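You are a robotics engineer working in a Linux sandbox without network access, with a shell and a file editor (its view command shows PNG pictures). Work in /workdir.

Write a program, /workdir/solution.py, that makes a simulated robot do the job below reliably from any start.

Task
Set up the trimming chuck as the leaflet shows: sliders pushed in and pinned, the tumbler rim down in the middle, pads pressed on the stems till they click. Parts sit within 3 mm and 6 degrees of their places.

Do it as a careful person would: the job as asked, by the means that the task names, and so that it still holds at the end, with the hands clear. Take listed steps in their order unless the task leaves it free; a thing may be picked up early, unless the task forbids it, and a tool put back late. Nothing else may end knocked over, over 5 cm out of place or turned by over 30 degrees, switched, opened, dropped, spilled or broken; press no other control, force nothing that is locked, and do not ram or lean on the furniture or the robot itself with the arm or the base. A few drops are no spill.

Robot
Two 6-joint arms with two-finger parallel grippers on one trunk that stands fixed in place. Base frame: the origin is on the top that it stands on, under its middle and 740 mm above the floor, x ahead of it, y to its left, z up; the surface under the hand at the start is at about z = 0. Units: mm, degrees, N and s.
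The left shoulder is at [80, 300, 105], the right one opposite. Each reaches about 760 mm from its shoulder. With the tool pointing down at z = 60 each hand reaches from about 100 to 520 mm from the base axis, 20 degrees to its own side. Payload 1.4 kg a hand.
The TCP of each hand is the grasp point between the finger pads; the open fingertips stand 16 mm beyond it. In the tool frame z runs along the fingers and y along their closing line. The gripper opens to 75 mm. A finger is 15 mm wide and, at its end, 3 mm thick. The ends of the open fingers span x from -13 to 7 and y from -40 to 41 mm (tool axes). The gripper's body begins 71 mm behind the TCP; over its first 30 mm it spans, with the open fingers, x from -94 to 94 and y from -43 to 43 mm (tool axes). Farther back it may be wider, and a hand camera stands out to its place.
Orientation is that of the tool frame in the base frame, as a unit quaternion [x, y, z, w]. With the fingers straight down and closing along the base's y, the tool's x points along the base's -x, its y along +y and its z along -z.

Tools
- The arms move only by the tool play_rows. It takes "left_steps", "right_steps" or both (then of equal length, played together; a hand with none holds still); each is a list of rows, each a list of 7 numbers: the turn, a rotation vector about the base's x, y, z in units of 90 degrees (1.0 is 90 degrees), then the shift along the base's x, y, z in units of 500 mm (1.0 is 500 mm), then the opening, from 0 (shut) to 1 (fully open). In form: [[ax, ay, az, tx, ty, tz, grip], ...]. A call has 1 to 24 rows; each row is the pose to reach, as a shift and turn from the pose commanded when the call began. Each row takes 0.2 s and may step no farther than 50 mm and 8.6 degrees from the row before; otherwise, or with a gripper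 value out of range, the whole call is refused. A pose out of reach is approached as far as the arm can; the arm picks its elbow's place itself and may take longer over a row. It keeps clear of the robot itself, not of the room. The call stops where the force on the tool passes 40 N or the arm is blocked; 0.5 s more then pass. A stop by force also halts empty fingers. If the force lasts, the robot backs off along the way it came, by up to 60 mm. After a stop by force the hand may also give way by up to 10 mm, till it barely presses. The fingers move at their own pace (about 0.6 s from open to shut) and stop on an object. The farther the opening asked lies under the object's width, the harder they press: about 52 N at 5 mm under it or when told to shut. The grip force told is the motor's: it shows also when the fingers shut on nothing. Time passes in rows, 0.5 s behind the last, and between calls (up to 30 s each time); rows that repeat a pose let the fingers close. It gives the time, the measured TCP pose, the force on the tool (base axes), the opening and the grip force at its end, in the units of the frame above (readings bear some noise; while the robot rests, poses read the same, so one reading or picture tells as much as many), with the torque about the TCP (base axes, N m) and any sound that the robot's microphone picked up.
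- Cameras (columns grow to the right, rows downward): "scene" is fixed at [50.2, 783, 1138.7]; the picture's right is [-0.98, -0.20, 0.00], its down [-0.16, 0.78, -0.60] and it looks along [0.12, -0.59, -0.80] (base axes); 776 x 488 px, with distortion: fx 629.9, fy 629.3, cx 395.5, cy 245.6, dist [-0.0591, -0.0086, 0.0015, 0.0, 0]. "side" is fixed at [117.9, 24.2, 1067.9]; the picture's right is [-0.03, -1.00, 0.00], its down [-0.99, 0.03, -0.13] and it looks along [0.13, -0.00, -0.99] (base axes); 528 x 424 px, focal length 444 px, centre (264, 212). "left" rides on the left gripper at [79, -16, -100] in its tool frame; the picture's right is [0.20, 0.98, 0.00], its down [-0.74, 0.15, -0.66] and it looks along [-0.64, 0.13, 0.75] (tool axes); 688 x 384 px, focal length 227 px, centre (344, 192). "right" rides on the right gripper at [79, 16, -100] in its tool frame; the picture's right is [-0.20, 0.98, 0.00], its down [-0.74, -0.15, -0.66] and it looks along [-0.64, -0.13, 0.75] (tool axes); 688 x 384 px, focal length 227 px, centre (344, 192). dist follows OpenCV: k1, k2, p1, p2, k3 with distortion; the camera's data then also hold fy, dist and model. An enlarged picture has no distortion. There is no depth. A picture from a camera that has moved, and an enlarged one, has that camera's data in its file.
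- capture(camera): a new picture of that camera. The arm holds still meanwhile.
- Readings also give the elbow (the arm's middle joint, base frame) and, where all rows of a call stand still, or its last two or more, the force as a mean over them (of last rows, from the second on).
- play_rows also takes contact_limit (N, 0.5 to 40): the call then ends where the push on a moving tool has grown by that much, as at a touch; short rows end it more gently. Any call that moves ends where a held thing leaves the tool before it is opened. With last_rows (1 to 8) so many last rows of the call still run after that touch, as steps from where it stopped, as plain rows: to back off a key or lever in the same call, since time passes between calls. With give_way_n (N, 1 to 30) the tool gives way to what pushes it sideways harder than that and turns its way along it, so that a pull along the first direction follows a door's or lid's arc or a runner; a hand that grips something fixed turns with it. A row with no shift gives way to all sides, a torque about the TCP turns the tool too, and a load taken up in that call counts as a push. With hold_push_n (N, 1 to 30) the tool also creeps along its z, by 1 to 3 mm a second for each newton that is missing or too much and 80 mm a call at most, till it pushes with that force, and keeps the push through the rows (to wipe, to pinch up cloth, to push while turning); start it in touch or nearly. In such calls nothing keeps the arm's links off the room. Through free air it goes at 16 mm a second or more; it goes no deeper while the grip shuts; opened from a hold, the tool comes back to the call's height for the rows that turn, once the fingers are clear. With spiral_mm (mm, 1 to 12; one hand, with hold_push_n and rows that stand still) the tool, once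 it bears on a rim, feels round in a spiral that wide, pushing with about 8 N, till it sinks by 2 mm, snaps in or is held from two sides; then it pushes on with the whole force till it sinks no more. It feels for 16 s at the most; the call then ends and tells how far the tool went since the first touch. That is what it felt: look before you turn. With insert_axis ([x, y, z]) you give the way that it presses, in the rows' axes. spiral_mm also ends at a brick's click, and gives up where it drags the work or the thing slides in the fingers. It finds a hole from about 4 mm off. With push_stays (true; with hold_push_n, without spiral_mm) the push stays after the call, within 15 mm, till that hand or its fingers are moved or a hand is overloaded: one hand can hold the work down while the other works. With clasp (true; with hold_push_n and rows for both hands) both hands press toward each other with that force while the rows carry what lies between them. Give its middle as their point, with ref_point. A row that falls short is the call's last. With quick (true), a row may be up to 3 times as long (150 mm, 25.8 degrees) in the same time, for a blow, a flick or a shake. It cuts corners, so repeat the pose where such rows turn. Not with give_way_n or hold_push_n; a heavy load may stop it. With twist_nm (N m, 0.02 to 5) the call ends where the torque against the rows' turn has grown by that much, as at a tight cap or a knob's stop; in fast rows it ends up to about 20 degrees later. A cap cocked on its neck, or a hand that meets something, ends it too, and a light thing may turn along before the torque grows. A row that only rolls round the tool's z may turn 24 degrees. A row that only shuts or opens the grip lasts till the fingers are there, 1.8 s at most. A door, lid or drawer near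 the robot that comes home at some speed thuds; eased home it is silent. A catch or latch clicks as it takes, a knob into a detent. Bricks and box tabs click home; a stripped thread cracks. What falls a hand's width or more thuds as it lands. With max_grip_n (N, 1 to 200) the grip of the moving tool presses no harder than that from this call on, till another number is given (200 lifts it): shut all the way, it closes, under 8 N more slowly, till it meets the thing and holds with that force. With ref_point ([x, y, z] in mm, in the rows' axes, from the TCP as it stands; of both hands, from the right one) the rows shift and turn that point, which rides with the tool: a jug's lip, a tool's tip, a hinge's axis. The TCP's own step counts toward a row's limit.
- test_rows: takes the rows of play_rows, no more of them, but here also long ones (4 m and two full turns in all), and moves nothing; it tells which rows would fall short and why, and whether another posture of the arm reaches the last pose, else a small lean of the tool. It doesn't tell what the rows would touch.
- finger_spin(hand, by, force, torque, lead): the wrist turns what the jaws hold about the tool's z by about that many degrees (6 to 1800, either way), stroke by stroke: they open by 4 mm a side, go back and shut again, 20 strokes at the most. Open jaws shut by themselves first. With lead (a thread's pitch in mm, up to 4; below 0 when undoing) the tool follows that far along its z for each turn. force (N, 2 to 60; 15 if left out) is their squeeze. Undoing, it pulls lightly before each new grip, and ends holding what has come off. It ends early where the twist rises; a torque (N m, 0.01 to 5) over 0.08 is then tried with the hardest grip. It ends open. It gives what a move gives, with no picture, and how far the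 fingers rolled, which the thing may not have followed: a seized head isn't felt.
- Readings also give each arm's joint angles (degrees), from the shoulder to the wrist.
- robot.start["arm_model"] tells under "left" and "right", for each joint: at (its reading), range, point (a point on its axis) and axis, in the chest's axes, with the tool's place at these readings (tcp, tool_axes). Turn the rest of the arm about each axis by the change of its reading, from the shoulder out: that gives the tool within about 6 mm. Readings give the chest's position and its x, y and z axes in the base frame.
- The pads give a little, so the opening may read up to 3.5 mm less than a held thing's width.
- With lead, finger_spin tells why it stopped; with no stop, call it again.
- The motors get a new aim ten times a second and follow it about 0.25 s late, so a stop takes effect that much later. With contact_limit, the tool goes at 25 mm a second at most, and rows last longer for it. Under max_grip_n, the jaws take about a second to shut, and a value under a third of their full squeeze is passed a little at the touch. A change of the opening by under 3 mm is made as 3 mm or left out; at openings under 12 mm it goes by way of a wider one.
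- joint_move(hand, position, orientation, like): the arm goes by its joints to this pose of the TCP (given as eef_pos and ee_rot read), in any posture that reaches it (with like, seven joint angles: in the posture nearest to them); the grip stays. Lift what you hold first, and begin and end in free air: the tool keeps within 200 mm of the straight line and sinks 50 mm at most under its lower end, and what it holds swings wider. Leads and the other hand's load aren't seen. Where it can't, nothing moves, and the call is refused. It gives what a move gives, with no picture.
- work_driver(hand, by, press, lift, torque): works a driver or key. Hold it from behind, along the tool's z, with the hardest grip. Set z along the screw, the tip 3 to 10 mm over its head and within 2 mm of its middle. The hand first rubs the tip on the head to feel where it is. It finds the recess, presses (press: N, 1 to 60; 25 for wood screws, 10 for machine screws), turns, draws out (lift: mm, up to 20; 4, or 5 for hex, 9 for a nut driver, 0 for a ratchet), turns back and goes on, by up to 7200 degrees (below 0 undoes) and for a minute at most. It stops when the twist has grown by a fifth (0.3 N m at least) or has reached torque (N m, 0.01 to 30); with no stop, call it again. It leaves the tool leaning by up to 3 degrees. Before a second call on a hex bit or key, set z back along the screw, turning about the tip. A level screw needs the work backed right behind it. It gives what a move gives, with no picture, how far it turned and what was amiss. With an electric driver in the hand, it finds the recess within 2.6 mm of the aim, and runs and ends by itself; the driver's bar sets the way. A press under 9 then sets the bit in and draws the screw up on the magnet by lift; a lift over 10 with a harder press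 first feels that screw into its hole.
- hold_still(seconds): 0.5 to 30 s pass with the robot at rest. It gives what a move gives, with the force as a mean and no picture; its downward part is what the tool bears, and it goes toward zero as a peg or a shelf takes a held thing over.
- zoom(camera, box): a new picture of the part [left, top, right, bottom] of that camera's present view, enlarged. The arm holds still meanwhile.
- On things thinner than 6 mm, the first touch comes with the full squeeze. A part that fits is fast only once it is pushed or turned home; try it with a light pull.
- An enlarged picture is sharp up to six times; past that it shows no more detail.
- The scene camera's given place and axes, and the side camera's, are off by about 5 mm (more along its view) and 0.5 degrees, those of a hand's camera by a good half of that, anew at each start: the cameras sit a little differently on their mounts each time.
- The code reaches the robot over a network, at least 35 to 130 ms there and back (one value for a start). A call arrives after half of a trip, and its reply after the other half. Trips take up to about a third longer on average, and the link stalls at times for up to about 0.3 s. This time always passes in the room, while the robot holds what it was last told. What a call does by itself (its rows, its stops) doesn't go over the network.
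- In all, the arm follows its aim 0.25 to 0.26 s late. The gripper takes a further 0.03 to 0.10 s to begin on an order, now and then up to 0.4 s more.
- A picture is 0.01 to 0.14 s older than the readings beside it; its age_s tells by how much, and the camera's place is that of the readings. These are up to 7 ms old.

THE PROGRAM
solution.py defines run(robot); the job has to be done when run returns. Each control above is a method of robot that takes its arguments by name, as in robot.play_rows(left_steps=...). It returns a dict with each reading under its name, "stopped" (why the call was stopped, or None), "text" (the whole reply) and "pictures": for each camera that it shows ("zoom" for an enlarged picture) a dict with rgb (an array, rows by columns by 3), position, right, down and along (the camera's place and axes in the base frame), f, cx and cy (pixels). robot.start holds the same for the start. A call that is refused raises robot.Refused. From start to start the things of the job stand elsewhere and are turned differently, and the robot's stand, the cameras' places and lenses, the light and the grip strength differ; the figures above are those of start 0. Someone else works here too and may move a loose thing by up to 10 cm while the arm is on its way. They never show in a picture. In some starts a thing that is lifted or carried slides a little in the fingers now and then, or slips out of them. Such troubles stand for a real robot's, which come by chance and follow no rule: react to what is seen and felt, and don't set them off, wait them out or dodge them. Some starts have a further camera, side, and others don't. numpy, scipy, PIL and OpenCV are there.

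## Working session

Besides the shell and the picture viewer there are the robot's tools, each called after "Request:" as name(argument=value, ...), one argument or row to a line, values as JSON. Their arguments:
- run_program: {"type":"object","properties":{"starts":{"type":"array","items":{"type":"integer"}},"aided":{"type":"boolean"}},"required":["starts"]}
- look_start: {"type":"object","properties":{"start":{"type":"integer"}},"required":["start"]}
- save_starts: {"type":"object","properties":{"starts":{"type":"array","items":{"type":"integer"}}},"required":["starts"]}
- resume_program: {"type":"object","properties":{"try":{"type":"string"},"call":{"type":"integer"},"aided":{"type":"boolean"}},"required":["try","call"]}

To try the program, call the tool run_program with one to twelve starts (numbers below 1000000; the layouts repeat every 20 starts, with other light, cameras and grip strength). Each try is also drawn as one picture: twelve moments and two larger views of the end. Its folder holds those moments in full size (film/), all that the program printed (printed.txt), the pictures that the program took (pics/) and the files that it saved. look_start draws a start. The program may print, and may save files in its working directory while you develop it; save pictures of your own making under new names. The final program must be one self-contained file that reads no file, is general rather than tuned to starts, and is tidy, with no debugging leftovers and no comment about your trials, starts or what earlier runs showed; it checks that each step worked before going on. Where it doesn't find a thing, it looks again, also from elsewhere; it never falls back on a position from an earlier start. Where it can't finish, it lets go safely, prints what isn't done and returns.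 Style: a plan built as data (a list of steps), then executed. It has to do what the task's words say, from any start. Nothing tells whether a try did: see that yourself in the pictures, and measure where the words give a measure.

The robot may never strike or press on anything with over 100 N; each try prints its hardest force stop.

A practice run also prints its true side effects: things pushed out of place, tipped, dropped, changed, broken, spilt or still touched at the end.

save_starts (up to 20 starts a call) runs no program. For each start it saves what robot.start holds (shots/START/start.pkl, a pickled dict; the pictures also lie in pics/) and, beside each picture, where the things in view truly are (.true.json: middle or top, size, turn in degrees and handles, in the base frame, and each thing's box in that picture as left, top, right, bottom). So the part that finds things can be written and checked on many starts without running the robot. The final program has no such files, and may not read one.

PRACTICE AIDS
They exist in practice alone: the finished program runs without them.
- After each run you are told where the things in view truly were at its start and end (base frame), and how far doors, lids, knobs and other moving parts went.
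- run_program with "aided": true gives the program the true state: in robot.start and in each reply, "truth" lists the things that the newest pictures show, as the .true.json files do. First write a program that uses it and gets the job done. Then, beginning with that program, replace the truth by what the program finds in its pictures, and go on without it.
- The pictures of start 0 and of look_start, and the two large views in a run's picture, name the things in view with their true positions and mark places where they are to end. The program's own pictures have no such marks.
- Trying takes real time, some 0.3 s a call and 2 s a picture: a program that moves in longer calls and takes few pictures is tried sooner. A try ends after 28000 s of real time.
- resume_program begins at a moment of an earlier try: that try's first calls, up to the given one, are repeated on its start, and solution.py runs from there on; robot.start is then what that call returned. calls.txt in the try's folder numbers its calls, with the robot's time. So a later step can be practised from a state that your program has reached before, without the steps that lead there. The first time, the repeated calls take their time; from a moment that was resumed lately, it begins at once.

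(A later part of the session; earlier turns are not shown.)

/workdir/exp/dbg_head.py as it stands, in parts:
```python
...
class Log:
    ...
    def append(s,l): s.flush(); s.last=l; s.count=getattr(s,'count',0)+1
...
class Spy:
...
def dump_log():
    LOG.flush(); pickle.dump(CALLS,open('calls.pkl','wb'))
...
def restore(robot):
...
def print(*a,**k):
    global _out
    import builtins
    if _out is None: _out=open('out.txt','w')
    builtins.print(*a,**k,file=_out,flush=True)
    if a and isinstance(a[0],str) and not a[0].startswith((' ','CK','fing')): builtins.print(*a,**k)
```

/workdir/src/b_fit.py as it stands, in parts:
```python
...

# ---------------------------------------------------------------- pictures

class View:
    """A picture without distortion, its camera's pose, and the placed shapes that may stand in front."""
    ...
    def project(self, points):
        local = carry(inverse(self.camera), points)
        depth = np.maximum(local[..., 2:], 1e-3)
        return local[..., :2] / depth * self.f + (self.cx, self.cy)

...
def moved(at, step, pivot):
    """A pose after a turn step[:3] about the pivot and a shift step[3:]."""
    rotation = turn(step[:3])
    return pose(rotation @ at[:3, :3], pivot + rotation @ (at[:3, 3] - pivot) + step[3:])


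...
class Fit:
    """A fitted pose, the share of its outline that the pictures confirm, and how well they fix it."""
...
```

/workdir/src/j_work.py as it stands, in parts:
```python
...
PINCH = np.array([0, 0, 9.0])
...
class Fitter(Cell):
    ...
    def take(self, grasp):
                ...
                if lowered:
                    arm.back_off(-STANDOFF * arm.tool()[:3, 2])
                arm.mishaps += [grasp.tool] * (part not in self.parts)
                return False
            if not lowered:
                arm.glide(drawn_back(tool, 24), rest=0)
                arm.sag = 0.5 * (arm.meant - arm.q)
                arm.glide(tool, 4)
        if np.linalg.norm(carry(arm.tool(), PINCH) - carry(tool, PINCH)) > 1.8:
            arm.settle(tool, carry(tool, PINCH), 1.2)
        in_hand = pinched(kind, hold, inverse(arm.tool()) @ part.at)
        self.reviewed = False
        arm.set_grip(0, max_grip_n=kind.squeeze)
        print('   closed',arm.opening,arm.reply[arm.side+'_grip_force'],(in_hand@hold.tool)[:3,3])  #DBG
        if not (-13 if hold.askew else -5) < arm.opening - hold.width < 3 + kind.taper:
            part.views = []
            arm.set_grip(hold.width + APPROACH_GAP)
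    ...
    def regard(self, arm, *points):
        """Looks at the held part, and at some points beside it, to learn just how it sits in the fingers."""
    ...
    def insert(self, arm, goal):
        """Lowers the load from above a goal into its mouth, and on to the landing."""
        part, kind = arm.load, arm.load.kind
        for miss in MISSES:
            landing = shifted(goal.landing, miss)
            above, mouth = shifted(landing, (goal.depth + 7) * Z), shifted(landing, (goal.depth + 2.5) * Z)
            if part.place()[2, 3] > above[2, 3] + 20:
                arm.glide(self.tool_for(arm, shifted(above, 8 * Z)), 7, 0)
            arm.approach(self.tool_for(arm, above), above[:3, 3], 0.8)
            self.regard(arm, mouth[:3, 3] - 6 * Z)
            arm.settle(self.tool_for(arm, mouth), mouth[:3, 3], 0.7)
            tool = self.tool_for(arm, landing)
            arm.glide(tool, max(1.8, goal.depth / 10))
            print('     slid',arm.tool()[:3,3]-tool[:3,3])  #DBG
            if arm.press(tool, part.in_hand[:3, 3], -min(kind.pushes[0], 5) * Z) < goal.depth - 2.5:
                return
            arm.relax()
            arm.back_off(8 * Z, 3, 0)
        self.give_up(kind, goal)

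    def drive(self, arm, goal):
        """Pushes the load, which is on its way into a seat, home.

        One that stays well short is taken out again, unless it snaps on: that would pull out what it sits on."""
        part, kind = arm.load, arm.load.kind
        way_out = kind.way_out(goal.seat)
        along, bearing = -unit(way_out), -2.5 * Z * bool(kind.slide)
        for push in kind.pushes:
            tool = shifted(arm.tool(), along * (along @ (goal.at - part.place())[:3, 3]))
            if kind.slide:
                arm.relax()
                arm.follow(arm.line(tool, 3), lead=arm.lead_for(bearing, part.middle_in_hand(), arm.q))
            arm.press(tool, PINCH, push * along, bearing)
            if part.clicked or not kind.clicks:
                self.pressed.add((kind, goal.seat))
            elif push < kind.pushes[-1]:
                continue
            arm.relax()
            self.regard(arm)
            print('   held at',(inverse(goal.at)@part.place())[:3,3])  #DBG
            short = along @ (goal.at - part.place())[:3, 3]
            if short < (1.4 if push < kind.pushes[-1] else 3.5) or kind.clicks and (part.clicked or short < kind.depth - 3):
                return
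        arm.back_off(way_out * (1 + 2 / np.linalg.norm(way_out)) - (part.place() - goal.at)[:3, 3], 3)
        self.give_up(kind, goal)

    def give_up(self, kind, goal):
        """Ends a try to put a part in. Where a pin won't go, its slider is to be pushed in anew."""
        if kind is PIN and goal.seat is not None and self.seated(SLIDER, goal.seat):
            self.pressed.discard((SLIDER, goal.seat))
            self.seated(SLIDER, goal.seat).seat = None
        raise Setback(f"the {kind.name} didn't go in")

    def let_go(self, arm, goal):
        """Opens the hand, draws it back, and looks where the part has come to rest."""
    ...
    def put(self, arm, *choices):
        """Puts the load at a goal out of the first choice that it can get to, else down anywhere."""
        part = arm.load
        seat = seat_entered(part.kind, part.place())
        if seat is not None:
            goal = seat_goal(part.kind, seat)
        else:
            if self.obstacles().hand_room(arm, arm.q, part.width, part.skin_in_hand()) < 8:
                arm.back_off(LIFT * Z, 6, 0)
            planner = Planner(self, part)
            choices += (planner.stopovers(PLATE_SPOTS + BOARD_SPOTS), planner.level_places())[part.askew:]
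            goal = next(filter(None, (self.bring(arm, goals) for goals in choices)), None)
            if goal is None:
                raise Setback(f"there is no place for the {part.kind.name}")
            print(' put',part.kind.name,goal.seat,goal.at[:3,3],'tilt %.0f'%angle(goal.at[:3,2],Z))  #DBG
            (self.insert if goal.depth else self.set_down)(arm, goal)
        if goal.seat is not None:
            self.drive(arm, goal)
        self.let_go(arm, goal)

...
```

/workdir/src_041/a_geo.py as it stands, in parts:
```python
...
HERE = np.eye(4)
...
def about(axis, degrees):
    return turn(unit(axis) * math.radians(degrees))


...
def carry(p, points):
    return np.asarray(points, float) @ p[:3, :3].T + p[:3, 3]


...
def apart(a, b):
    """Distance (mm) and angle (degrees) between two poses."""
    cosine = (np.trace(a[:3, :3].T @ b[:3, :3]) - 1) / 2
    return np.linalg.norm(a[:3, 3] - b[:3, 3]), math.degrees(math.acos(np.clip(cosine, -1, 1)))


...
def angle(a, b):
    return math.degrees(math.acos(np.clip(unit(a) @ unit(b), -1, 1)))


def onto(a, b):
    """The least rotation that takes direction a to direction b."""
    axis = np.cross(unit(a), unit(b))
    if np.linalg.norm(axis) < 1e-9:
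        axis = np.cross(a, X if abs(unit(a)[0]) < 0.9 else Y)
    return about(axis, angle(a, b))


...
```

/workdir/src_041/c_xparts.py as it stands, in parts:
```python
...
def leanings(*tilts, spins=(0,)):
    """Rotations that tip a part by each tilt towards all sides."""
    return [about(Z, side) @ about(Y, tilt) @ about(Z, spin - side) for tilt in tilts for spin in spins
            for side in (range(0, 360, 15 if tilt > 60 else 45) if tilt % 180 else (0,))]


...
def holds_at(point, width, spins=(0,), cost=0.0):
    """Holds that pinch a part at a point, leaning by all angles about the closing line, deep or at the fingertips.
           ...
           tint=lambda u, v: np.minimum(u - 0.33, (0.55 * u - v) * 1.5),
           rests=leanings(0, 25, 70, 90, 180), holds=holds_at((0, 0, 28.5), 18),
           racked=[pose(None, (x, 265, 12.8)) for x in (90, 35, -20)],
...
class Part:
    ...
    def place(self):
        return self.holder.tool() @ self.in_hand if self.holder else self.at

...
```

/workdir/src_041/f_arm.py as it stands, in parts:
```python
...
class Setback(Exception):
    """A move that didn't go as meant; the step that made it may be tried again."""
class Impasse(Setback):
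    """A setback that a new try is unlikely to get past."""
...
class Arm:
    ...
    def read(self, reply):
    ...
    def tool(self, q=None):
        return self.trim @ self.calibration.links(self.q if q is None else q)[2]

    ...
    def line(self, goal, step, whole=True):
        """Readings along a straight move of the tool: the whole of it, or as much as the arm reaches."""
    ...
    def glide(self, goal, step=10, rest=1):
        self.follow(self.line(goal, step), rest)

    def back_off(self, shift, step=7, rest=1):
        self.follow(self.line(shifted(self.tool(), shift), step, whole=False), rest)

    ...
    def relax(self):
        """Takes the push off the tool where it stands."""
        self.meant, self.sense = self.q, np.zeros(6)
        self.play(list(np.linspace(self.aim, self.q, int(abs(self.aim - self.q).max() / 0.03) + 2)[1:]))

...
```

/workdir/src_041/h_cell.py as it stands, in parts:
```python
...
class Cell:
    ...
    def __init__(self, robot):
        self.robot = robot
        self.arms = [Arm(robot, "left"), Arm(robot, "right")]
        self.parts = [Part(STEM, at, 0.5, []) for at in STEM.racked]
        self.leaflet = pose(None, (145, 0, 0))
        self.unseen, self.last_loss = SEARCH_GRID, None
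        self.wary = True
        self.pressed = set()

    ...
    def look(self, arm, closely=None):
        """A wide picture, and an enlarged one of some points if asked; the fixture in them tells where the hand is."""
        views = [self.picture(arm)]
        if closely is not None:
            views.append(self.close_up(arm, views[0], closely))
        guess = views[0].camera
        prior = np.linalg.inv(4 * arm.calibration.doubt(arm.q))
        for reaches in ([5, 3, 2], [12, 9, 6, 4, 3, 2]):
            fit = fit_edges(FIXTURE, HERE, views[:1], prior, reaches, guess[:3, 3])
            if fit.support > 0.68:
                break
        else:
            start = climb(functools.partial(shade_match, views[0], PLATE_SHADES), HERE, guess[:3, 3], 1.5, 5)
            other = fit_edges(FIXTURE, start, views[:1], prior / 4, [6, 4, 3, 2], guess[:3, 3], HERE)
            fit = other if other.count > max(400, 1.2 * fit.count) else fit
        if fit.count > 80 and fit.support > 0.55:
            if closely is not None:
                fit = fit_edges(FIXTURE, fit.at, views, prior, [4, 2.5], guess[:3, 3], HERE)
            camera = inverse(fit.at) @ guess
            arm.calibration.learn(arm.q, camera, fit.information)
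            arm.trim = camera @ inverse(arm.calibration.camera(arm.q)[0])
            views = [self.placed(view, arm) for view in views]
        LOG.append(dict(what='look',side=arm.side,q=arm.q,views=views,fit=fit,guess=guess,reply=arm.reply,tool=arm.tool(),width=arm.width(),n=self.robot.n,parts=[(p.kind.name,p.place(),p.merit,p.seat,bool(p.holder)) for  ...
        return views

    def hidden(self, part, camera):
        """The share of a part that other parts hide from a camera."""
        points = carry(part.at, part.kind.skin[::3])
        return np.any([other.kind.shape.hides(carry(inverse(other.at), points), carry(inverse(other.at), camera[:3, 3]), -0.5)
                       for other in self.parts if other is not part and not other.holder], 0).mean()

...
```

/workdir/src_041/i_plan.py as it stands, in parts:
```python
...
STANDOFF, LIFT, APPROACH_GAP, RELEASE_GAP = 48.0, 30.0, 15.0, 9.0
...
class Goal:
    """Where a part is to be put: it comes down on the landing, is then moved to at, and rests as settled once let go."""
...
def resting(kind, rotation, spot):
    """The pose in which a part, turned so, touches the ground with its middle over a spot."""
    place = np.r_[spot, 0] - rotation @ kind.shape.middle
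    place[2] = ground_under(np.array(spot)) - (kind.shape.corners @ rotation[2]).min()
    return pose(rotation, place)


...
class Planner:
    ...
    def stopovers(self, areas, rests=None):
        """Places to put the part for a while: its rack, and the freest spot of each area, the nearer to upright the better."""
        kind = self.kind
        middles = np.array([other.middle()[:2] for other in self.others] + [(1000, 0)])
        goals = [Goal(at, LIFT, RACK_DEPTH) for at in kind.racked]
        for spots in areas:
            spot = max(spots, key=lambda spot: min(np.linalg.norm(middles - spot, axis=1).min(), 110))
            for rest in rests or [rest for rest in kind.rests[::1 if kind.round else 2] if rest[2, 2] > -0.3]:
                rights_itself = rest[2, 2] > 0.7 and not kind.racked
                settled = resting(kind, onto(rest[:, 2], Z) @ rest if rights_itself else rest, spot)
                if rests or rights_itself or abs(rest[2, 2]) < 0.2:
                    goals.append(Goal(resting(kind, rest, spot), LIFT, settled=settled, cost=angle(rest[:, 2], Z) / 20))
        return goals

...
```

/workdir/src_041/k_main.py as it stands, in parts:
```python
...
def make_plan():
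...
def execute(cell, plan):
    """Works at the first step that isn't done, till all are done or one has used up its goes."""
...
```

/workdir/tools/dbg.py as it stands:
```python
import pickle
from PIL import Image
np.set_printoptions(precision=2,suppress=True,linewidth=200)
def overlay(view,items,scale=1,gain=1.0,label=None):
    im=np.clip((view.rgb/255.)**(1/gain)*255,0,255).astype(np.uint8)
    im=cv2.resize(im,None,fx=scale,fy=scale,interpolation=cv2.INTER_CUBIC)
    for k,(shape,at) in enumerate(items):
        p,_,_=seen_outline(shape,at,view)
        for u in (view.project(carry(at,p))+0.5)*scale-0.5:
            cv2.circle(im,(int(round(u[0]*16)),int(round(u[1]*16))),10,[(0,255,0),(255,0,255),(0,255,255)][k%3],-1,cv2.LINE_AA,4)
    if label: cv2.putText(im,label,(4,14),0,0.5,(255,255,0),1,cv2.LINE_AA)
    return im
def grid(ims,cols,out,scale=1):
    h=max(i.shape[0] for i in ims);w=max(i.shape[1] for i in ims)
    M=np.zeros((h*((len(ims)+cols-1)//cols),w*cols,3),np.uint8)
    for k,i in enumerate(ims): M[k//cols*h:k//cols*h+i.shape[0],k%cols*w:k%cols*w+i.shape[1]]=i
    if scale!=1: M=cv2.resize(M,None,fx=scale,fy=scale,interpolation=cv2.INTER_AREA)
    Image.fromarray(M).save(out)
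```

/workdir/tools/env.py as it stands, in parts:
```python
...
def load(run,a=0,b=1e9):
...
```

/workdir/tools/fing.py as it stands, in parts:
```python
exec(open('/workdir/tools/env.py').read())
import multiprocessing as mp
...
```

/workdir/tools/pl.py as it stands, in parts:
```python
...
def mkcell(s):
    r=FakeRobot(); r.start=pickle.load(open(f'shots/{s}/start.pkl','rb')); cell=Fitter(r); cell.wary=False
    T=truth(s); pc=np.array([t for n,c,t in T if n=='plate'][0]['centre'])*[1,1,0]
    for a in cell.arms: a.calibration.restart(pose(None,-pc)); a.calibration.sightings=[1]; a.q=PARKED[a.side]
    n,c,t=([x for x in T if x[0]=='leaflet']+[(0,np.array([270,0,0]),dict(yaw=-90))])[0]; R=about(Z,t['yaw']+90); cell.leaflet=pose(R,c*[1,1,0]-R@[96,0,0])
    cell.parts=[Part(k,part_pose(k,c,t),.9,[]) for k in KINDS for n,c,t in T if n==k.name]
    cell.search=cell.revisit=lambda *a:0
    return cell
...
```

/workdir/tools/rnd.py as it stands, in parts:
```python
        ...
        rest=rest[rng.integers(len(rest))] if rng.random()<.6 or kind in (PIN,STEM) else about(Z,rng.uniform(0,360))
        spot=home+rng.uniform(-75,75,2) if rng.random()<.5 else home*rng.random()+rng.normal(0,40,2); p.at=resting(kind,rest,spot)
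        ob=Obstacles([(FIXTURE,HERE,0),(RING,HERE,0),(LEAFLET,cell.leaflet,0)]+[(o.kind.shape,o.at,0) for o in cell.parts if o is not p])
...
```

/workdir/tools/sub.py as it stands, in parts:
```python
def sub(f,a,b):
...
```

View /workdir/v/a.png

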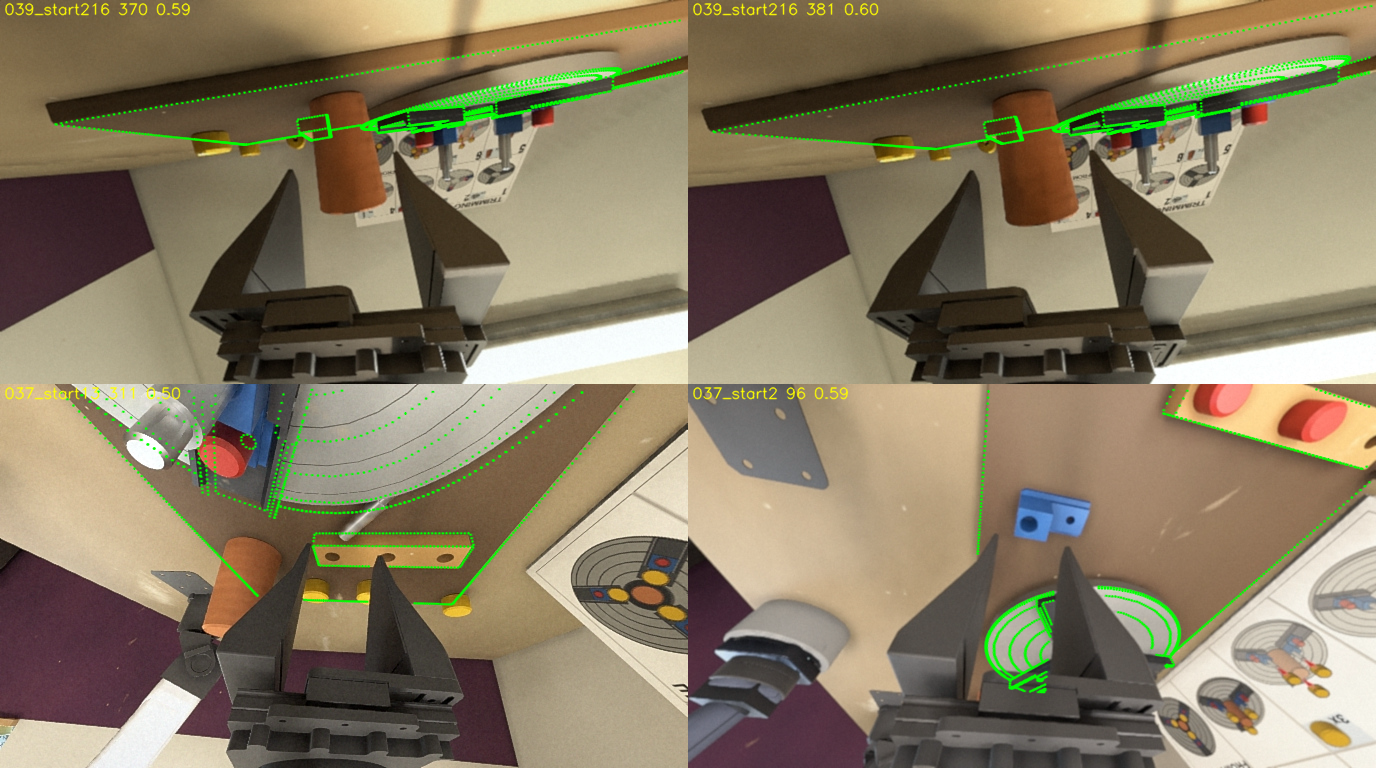

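```bash
cd /workdir; python - <<'E'
exec(open('/workdir/tools/sub.py').read())
sub('src/h_cell.py','''        self.wary = True
''','''        self.wary, self.strays = True, 0
''')
sub('src/h_cell.py','''        if fit.count > 80 and fit.support > 0.55:
            if closely''','''        self.strays += fit.support < min(0.47, fit.count / 800)
        if fit.count > 80 and fit.support > 0.55:
            self.strays = 0
            if closely''')
sub('src/h_cell.py','''    def hidden(self, part, camera):''','''    def check_bearings(self):
        if self.strays > 1:
            raise Impasse("the chuck plate doesn't show where it was")

    def hidden(self, part, camera):''')
sub('src/j_work.py','''        if np.linalg.norm(carry(arm.tool(), PINCH) - carry(tool, PINCH)) > 1.8:''','''        self.check_bearings()
        if np.linalg.norm(carry(arm.tool(), PINCH) - carry(tool, PINCH)) > 1.8:''')
sub('src/j_work.py','''            self.regard(arm, mouth[:3, 3] - 6 * Z)
''','''            self.regard(arm, mouth[:3, 3] - 6 * Z)
            self.check_bearings()
''')
sub('src/j_work.py','''        arm.back_off(way_out * (1 + 2 / np.linalg.norm(way_out)) - (part.place() - goal.at)[:3, 3], 3)
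''','''        self.pull(arm, way_out * (1 + 2 / np.linalg.norm(way_out)) - (part.place() - goal.at)[:3, 3], 3)
''')
sub('src/j_work.py','''                arm.back_off(LIFT * Z, 6, 0)
''','''                self.pull(arm, LIFT * Z, 6)
''')
sub('src/j_work.py','''    def give_up(self, kind, goal):''','''    def pull(self, arm, shift, step):
        """Draws the load away from what it touches. One that is caught is let go there, lest it drag the chuck along."""
        part, start = arm.load, arm.tool()
        arm.back_off(shift, step, 0)
        print('     lag %.1f'%apart(arm.tool(), arm.tool(arm.meant))[0])  #DBG
        if apart(arm.tool(), arm.tool(arm.meant))[0] > 8:
            arm.glide(start, step)
            arm.relax()
            self.let_go(arm, Goal(part.place(), LIFT))
            raise Setback(f"the {part.kind.name} was caught")

    def give_up(self, kind, goal):''')
sub('src/c_xparts.py','rests=leanings(0, 25, 70, 90, 180)','rests=leanings(0, 25, 70, 90, 120, 180)')
sub('src/i_plan.py','''if rest[2, 2] > -0.3]:
                rights_itself = rest[2, 2] > 0.7 and not kind.racked
                settled = resting(kind, onto(rest[:, 2], Z) @ rest if rights_itself else rest, spot)
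                if rests or rights_itself or abs(rest[2, 2]) < 0.2:
''','''if rest[2, 2] > -0.6]:
                axis = rest[:, 2]
                rights_itself, topples = axis[2] > 0.7 and not kind.racked, -0.6 < axis[2] < -0.3
                settled = resting(kind, onto(axis, Z if rights_itself else axis * [1, 1, not topples]) @ rest, spot)
                if rests or rights_itself or axis[2] < 0.2:
''')
sub('src/i_plan.py','cost=angle(rest[:, 2], Z) / 20))','cost=angle(axis, Z) / 20))')
s=open('tools/rnd.py').read()
s=s.replace("        spot=home","        if os.environ.get('UP'): rest=about(Y,180)\n        spot=home")
open('tools/rnd.py','w').write(s)
E
grep -n "def onto" -A6 src/a_geo.py; UP=1 OMP_NUM_THREADS=1 python tools/rnd.py pin 1 10 & UP=1 OMP_NUM_THREADS=1 python tools/rnd.py tumbler 1 6; wait
```

```text
70:def onto(a, b):
71-    """The least rotation that takes direction a to direction b."""
72-    axis = np.cross(unit(a), unit(b))
73-    if np.linalg.norm(axis) < 1e-9:
74-        axis = np.cross(a, X if abs(unit(a)[0]) < 0.9 else Y)
75-    return about(axis, angle(a, b))
76-
tumbler failed 0 of 6 time 56
4 [29. 61.] tilt 180 yaw 0 pi[-95,150 T180]L:11/180~ pi[-76,0 T180]L:11/180~ pi[-95,150 T180]L:11/180~ pi[-76,0 T180]L:11/180~ pi[-95,150 T180]L:11/180~ pi[-76,0 T180]L:11/180~  139s
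1 [128. 271.] tilt 180 yaw 0 pi[-95,215 T180]L:12/180~ pi[-76,0 T180]L:11/180~ pi[-95,215 T180]L:11/180~ pi[-76,0 T180]L:11/180~ pi[-95,215 T180]L:11/180~ pi[-76,0 T180]L:11/180~  125s
13 [128. 232.] tilt 180 yaw 0 pi[-76,0 T180]L:11/180~ pi[-95,215 T180]L:11/180~ pi[-76,-0 T180]L:11/-180~ pi[-95,215 T180]L:11/-180~ pi[-76,-0 T180]L:11/-180~ pi[-95,215 T180]L:11/ 131s
4 [  2. 152.] tilt 180 yaw 0 pi[-95,150 T180]L:11/180~ pi[-76,0 T180]L:11/180~ pi[-95,150 T180]L:11/180~ pi[-76,0 T180]L:11/180~ pi[-95,150 T180]L:11/180~ pi[-76,0 T180]L:11/180~  139s
15 [109. 307.] tilt 180 yaw 0 pi[-83,12 T120]L:62/170 pi[-60,4 T90]R:24/-55 pi0L:14/45 16s
Still running in the background as job /tmp/bash_jobs.1000/682ea2e38dc0 (pid 2084).
```

```bash
cd /workdir; kill -- -$(cat /tmp/bash_jobs.1000/682ea2e38dc0/pid); python - <<'E'
exec(open('/workdir/tools/sub.py').read())
sub('src/c_xparts.py','''rests=leanings(0, 25, 70, 90, 120, 180), holds=holds_at((0, 0, 28.5), 18),
''','''rests=leanings(0, 25, 70, 90, 120, 180),
           holds=holds_at((0, 0, 28.5), 18) + [hold for hold in holds_at((0, 0, 22), 18) if hold.tool[2, 2] > 0.5],
''')
E
UP=1 OMP_NUM_THREADS=1 timeout 500 python tools/rnd.py pin 1 10 & OMP_NUM_THREADS=1 timeout 500 python tools/rnd.py pin 2 25; wait
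```

```text
pin failed 0 of 10 time 49
0 [ 42. 233.] tilt 90 yaw 30 pi[-95,134 T90]L:7/-90~ pi1L:11/55 16s
1 [102. 239.] tilt 90 yaw 180 pi[-87,164 T90]L:8/-90~ pi1R:12/-40 16s
1 [152. 301.] tilt 90 yaw 105 pi[-88,-12 T90]L:10/-85~ pi0L:17/-50 15s
1 [156. 283.] tilt 90 yaw 120 pi[-95,-166 T90]L:11/-73~ pi0L:16/-50 15s
13 [ 78. 230.] tilt 90 yaw 45 pi[-72,16 T90]L:8/90~ pi0R:17/-50 17s
pin failed 0 of 25 time 130
```

```bash
cd /workdir; cat > /tmp/t.py <<'E'
exec(open('tools/env.py').read())
ims=[]
for s in (0,1,2,3,4,5,6,7,9):
    st=pickle.load(open(f'shots/{s}/start.pkl','rb')); v=View(st['pictures']['scene']); im=v.rgb.copy()
    for y in (-800,-700,-600,-500,500,600,700):
        p=v.project(np.array([(x,y,0.) for x in (0,600)])).astype(int); cv2.line(im,tuple(map(int,p[0])),tuple(map(int,p[1])),(0,255,0),1); cv2.putText(im,str(y),tuple(map(int,p[0])),0,.45,(255,0,0),1)
    for x in (0,600,700):
        p=v.project(np.array([(x,y,0.) for y in (-800,700)])).astype(int); cv2.line(im,tuple(map(int,p[0])),tuple(map(int,p[1])),(0,255,255),1)
    ims.append(cv2.resize(im,(776,488)))
grid(ims,3,'v/a.png',.62)
E
python /tmp/t.py
```

```text
(no output)
```

View /workdir/v/a.png

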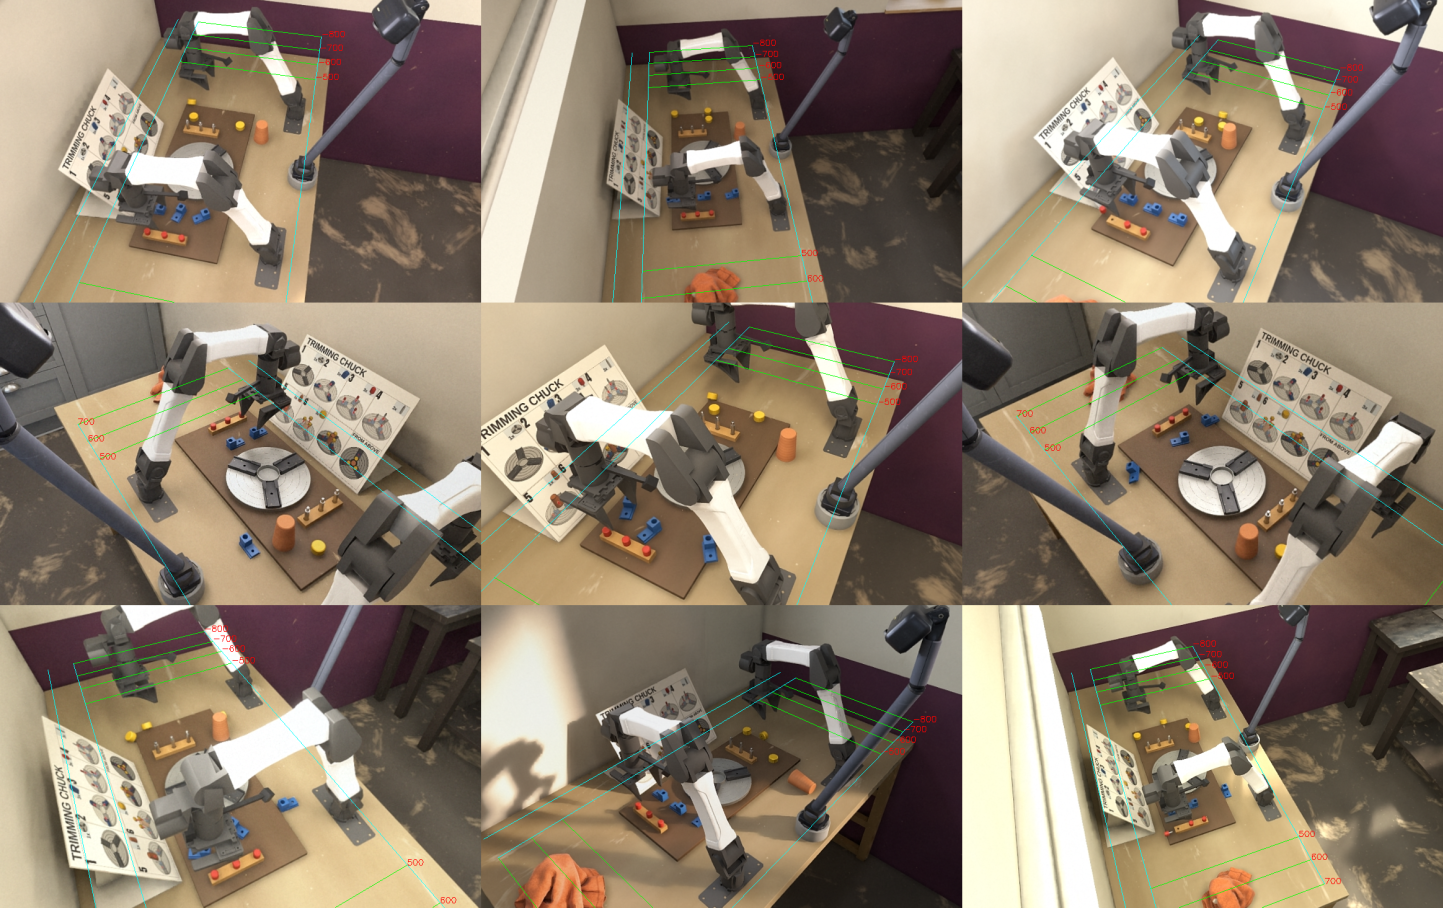

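```bash
cd /workdir; cat build.sh; cat exp/wrap.py; cat exp/slip.py; cat final.sh; cat drop.json; cat resume.txt
```

```text
#!/bin/bash
# build.sh EXP  -> dev solution with debug lines
cd /workdir; (cat src/a_geo.py; cat exp/dbg_head.py; cat $(ls src/*.py | grep -v a_geo); [ -n "$1" ] && cat exp/$1.py) > solution.py; python -c "import ast;ast.parse(open('solution.py').read())"
_run=run
def run(robot):
    try: _run(Spy(robot))
    finally: dump_log(); print('  cpu',time.process_time())
import json
_cfg=json.load(open('/workdir/drop.json'))
_st=dict(rng=None,armed=False,seen={},plan=None)
_take=Fitter.take
def take(self,grasp):
    if _st['rng'] is None:
        rng=_st['rng']=np.random.default_rng(int(abs(self.robot.start['left_eef_pos'][0]*1000+self.robot.start['right_eef_pos'][2]*77777+self.robot.start['left_ft_force'][2]*1313))+_cfg['seed'])
        _st['plan']={k.name:set(rng.choice(len(k.seats),min(len(k.seats),_cfg['n'].get(k.name,0)),replace=False)) for k in KINDS}
    ok=_take(self,grasp)
    if ok:
        name=grasp.part.kind.name; i=_st['seen'].get(name,0); _st['seen'][name]=i+1
        if i in _st['plan'][name]: _st['armed']=grasp.arm.tool()[2,3]+_st['rng'].uniform(*_cfg['height'])
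    return ok
Fitter.take=take
_send=Arm.send
def send(self,rows,options):
    if self.load and _st['armed']:
        ks=[k for k,row in enumerate(rows) if self.tool(row)[2,3]>_st['armed']]
        if ks:
            _st['armed']=False
            _send(self,rows[:ks[0]+1],options)
            print('DROP',self.load.kind.name,self.load.middle())
            g=self.grip; self.grip=min(75,self.opening+_cfg['open']); _send(self,[self.aim]*3,{}); self.grip=g; _send(self,[self.aim]*2,{})
            self.load.slipped=True
            return 'the thing left the tool'
    return _send(self,rows,options)
Arm.send=send
_run=run
def run(robot):
    try: _run(Spy(robot))
    finally: dump_log(); print('  cpu',time.process_time())
#!/bin/bash
# final.sh [SRC] -> solution.py without debug lines
cd /workdir; cat ${1:-src}/*.py | grep -v '#DBG *$' > solution.py; python -c "import ast;ast.parse(open('solution.py').read())"; wc -l solution.py
{"seed":2,"n":{"slider":0,"pin":3,"stem":3,"tumbler":0,"pad":0},"height":[18,45],"open":6}
runs/032_start15/ck_377.pkl 377
```

```bash
cd /workdir; sed -i "s/    if not hasattr(c,'pressed').*/    if not hasattr(c,'strays'): c.strays=0/" exp/dbg_head.py; cat > exp/wedge.py <<'E'
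_fih=fit_in_hand; _w=dict(n=0)
def fit_in_hand(kind,tool,in_hand,view):
    _w['n']+=1
    if _w['n']==1: return Fit(tool@moved(HERE,np.array([0,math.radians(10.84),0,-2.65,0,-1.41]),PINCH)@in_hand,.7,130)
    if _w['n']<4: return Fit(tool@in_hand,.7,130)
    return _fih(kind,tool,in_hand,view)
def run(robot):
    robot=Spy(robot)
    try:
        cell=restore(robot); execute(cell,make_plan()[:4])
    finally: dump_log()
E
./build.sh wedge; echo "runs/041_start6/ck_86.pkl 86" > resume.txt
```

```text
(no output)
```

Request:
resume_program(
  try="041_start6",
  call=86,
)

```text
start 6: the program ran to its end; ended at 323 s after 110 calls; force stops 0; side effects: none; picture: runs/042_start6/film.png
truly, at the start (base frame, mm): jaw slider middle [454.0, 239.0, 26.0], turned -27.0 degrees; locking pin middle [445.0, 315.0, 30.0], turned -90.0 degrees; jaw stem middle [445.0, -125.0, 42.0], turned -90.0 degrees; jaw slider middle [342.0, 224.0, 26.0], turned 115.0 degrees; locking pin middle [390.0, 315.0, 30.0], turned -90.0 degrees; jaw stem middle [395.0, -125.0, 42.0], turned -90.0 degrees; jaw slider middle [181.0, 213.0, 14.0], turned 177.0 degrees; locking pin middle [335.0, 315.0, 30.0], turned -90.0 degrees; jaw stem middle [345.0, -125.0, 42.0], turned -90.0 degrees; upturned tumbler middle [237.0, -114.0, 55.0], turned 5.0 degrees; jaw pad middle [506.0, -244.0, 17.0], turned -80.0 degrees; jaw pad middle [445.0, -269.0, 17.0], turned 132.0 degrees; jaw pad middle [196.0, -194.0, 17.0], turned 91.0 degrees; chuck plate middle [355.0, 50.0, 28.0], turned -90.0 degrees; chuck board middle [355.0, 50.0, 14.0], turned -90.0 degrees; chuck leaflet middle [618.0, 74.0, 133.0], turned -89.0 degrees
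truly, at the end (base frame, mm): jaw slider middle [413.0, 50.0, 50.0], turned 1.0 degrees; locking pin middle [445.0, 315.0, 30.0], turned -90.0 degrees; jaw stem middle [445.0, -125.0, 42.0], turned -90.0 degrees; jaw slider middle [325.0, 101.0, 50.0], turned 121.0 degrees; locking pin middle [390.0, 315.0, 30.0], turned -90.0 degrees; jaw stem middle [395.0, -125.0, 42.0], turned -90.0 degrees; jaw slider middle [325.0, -1.0, 50.0], turned -120.0 degrees; locking pin middle [335.0, 315.0, 30.0], turned -90.0 degrees; jaw stem middle [345.0, -125.0, 42.0], turned -90.0 degrees; upturned tumbler middle [237.0, -114.0, 55.0], turned 5.0 degrees; jaw pad middle [506.0, -244.0, 17.0], turned -80.0 degrees; jaw pad middle [445.0, -269.0, 17.0], turned 132.0 degrees; jaw pad middle [196.0, -194.0, 17.0], turned 91.0 degrees; chuck plate middle [354.0, 50.0, 28.0], turned -90.0 degrees; chuck board middle [355.0, 50.0, 14.0], turned -90.0 degrees; chuck leaflet middle [618.0, 74.0, 133.0], turned -89.0 degrees
Trouble with 'push slider 2 in': the slider was caught
```

```bash
cd /workdir; grep -v "approach\|   id " runs/042_start6/out.txt | cut -c1-150; ./build.sh wrap
```

```text
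 take slider [ 99.12 189.1   25.8 ] left to 0 cost 2.8 lean 10
   study slider [ 99.6  188.55  25.48] tilt 0 merit 0.83 first 0.83 
   study slider [ 99.86 188.33  25.13] tilt 0 merit 0.81 first 0.81 
   closed 21.3 56.1 [-1.35  0.   -0.09]
     lag 2.4
   regard 0.70 130 [-2.65  0.   -1.41] [ 0.   10.84  0.  ] trim [ 0.02  0.05 -0.53]
   regard 0.70 130 [-0.  0. -0.] [-0.  0. -0.] trim [ 0.29  0.53 -0.37]
 put slider 0 [59.   0.  35.8] tilt 0
   regard 0.70 130 [-0.  0. -0.] [-0.  0. -0.] trim [-1.29 -1.14 -0.12]
     slid [ 0.2  -0.32  2.23]
     press 5.0 N short 1.9 [-0.38 -0.64  1.86] [-1.4, 0.1, 4.3] None
     press 8.0 N short 15.5 [15.46  0.38 -0.26] [6.5, 0.4, 3.5] None
   regard 0.71 139 [2.11 0.22 1.47] [ -0.33 -10.84   0.18] trim [1.22 1.32 0.29]
   held at [21.82  0.03  4.16]
     press 8.0 N short 17.6 [17.64  1.57 -0.86] [4.6, 3.3, -1.7] None
   regard 0.70 136 [ 0.14 -0.02 -0.16] [-0.03  0.03  0.05] trim [ 0.1  -0.12  0.16]
   held at [21.61  0.41  4.6 ]
     press 10.0 N short 17.2 [17.16  1.84 -0.8 ] [8.1, 1.5, 1.2] None
   regard 0.81 130 [-0.83  0.01  1.02] [-0.07 -0.17 -0.14] trim [-0.14 -0.15  0.14]
   held at [22.86  0.85  4.34]
     press 12.0 N short 17.6 [17.6   2.32 -0.83] [10.9, -0.1, 2.5] None
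   regard 0.83 161 [ 0.34  0.06 -0.52] [0.08 0.21 0.08] trim [ 0.08 -0.08 -0.14]
   held at [22.33  1.13  4.97]
     lag 11.4
   study slider [81.5  -0.03 49.88] tilt 0 merit 0.77 first 0.66 seat 0 False [22.52 -0.02  0.08] 0.2
Trouble with 'push slider 2 in': the slider was caught
 take slider [81.5  -0.03 49.88] right to 0 cost 5.6 lean 20
   study slider [81.57 -0.01 49.42] tilt 0 merit 0.82 first 0.82 seat 0 False [22.6   0.02 -0.38] 0.2
   study slider [82.43 -0.01 49.09] tilt 0 merit 0.78 first 0.78 seat 0 False [23.42  0.03 -0.71] 0.3
   closed 21.2 55.9 [0.1  0.   0.11]
     press 8.0 N short -2.1 [-2.06 -0.43  0.02] [3.4, -2.9, 1.1] None
   regard 0.66 130 [ 1.83 -0.03 -1.04] [-0.45  1.1   0.08] trim [ 1.84 -0.98 -0.41]
   held at [ 0.17 -0.08 -0.63]
   study slider [59.16 -0.12 49.37] tilt 0 merit 0.79 first 0.69 seat 0 True [ 0.2  -0.1  -0.43] 0.7
CK 161 look 15 t=266 cpu=14 MB 133
 take slider [-173.47  162.79   13.92] left to 2 cost 3.0 lean 0
   study slider [-172.72  162.51   12.96] tilt 0 merit 0.79 first 0.79 
   study slider [-172.41  162.61   12.77] tilt 0 merit 0.84 first 0.84 
   closed 21.3 55.5 [-0.43  0.    0.42]
     lag 0.8
   regard 0.64 308 [-0.05  0.06 -0.23] [ 0.34  1.87 -0.06] trim [ 1.6   2.01 -0.69]
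 put slider 2 [-29.5 -51.1  35.8] tilt 0
   regard 0.66 313 [ 0.19  0.14 -0.48] [ 0.03 -0.71 -0.01] trim [-1.83 -1.3  -0.37]
     slid [-0.05 -0.51 -0.24]
     press 5.0 N short -1.0 [-0.13 -0.12 -0.98] [-1.4, 1.1, 4.2] None
     press 8.0 N short -1.2 [ 1.27  0.66 -0.08] [-3.0, -2.7, 1.5] None
   regard 0.71 316 [-0.08 -0.04  0.31] [0.12 1.35 0.04] trim [1.01 0.61 0.44]
   held at [ 2.3   0.37 -0.05]
     press 8.0 N short -4.2 [ 2.77  3.24 -0.81] [-3.6, -4.7, 1.1] None
   regard 0.68 299 [-0.03  0.03  0.08] [ 0.05 -0.01  0.02] trim [-1.02 -0.61  0.07]
   held at [-0.34  0.38 -0.13]
   study slider [-28.92 -50.25  48.04] tilt 1 merit 0.77 first 0.77 seat 2 True [-0.88 -0.03 -1.76] 0.7
CK 196 look 22 t=322 cpu=22 MB 139
```

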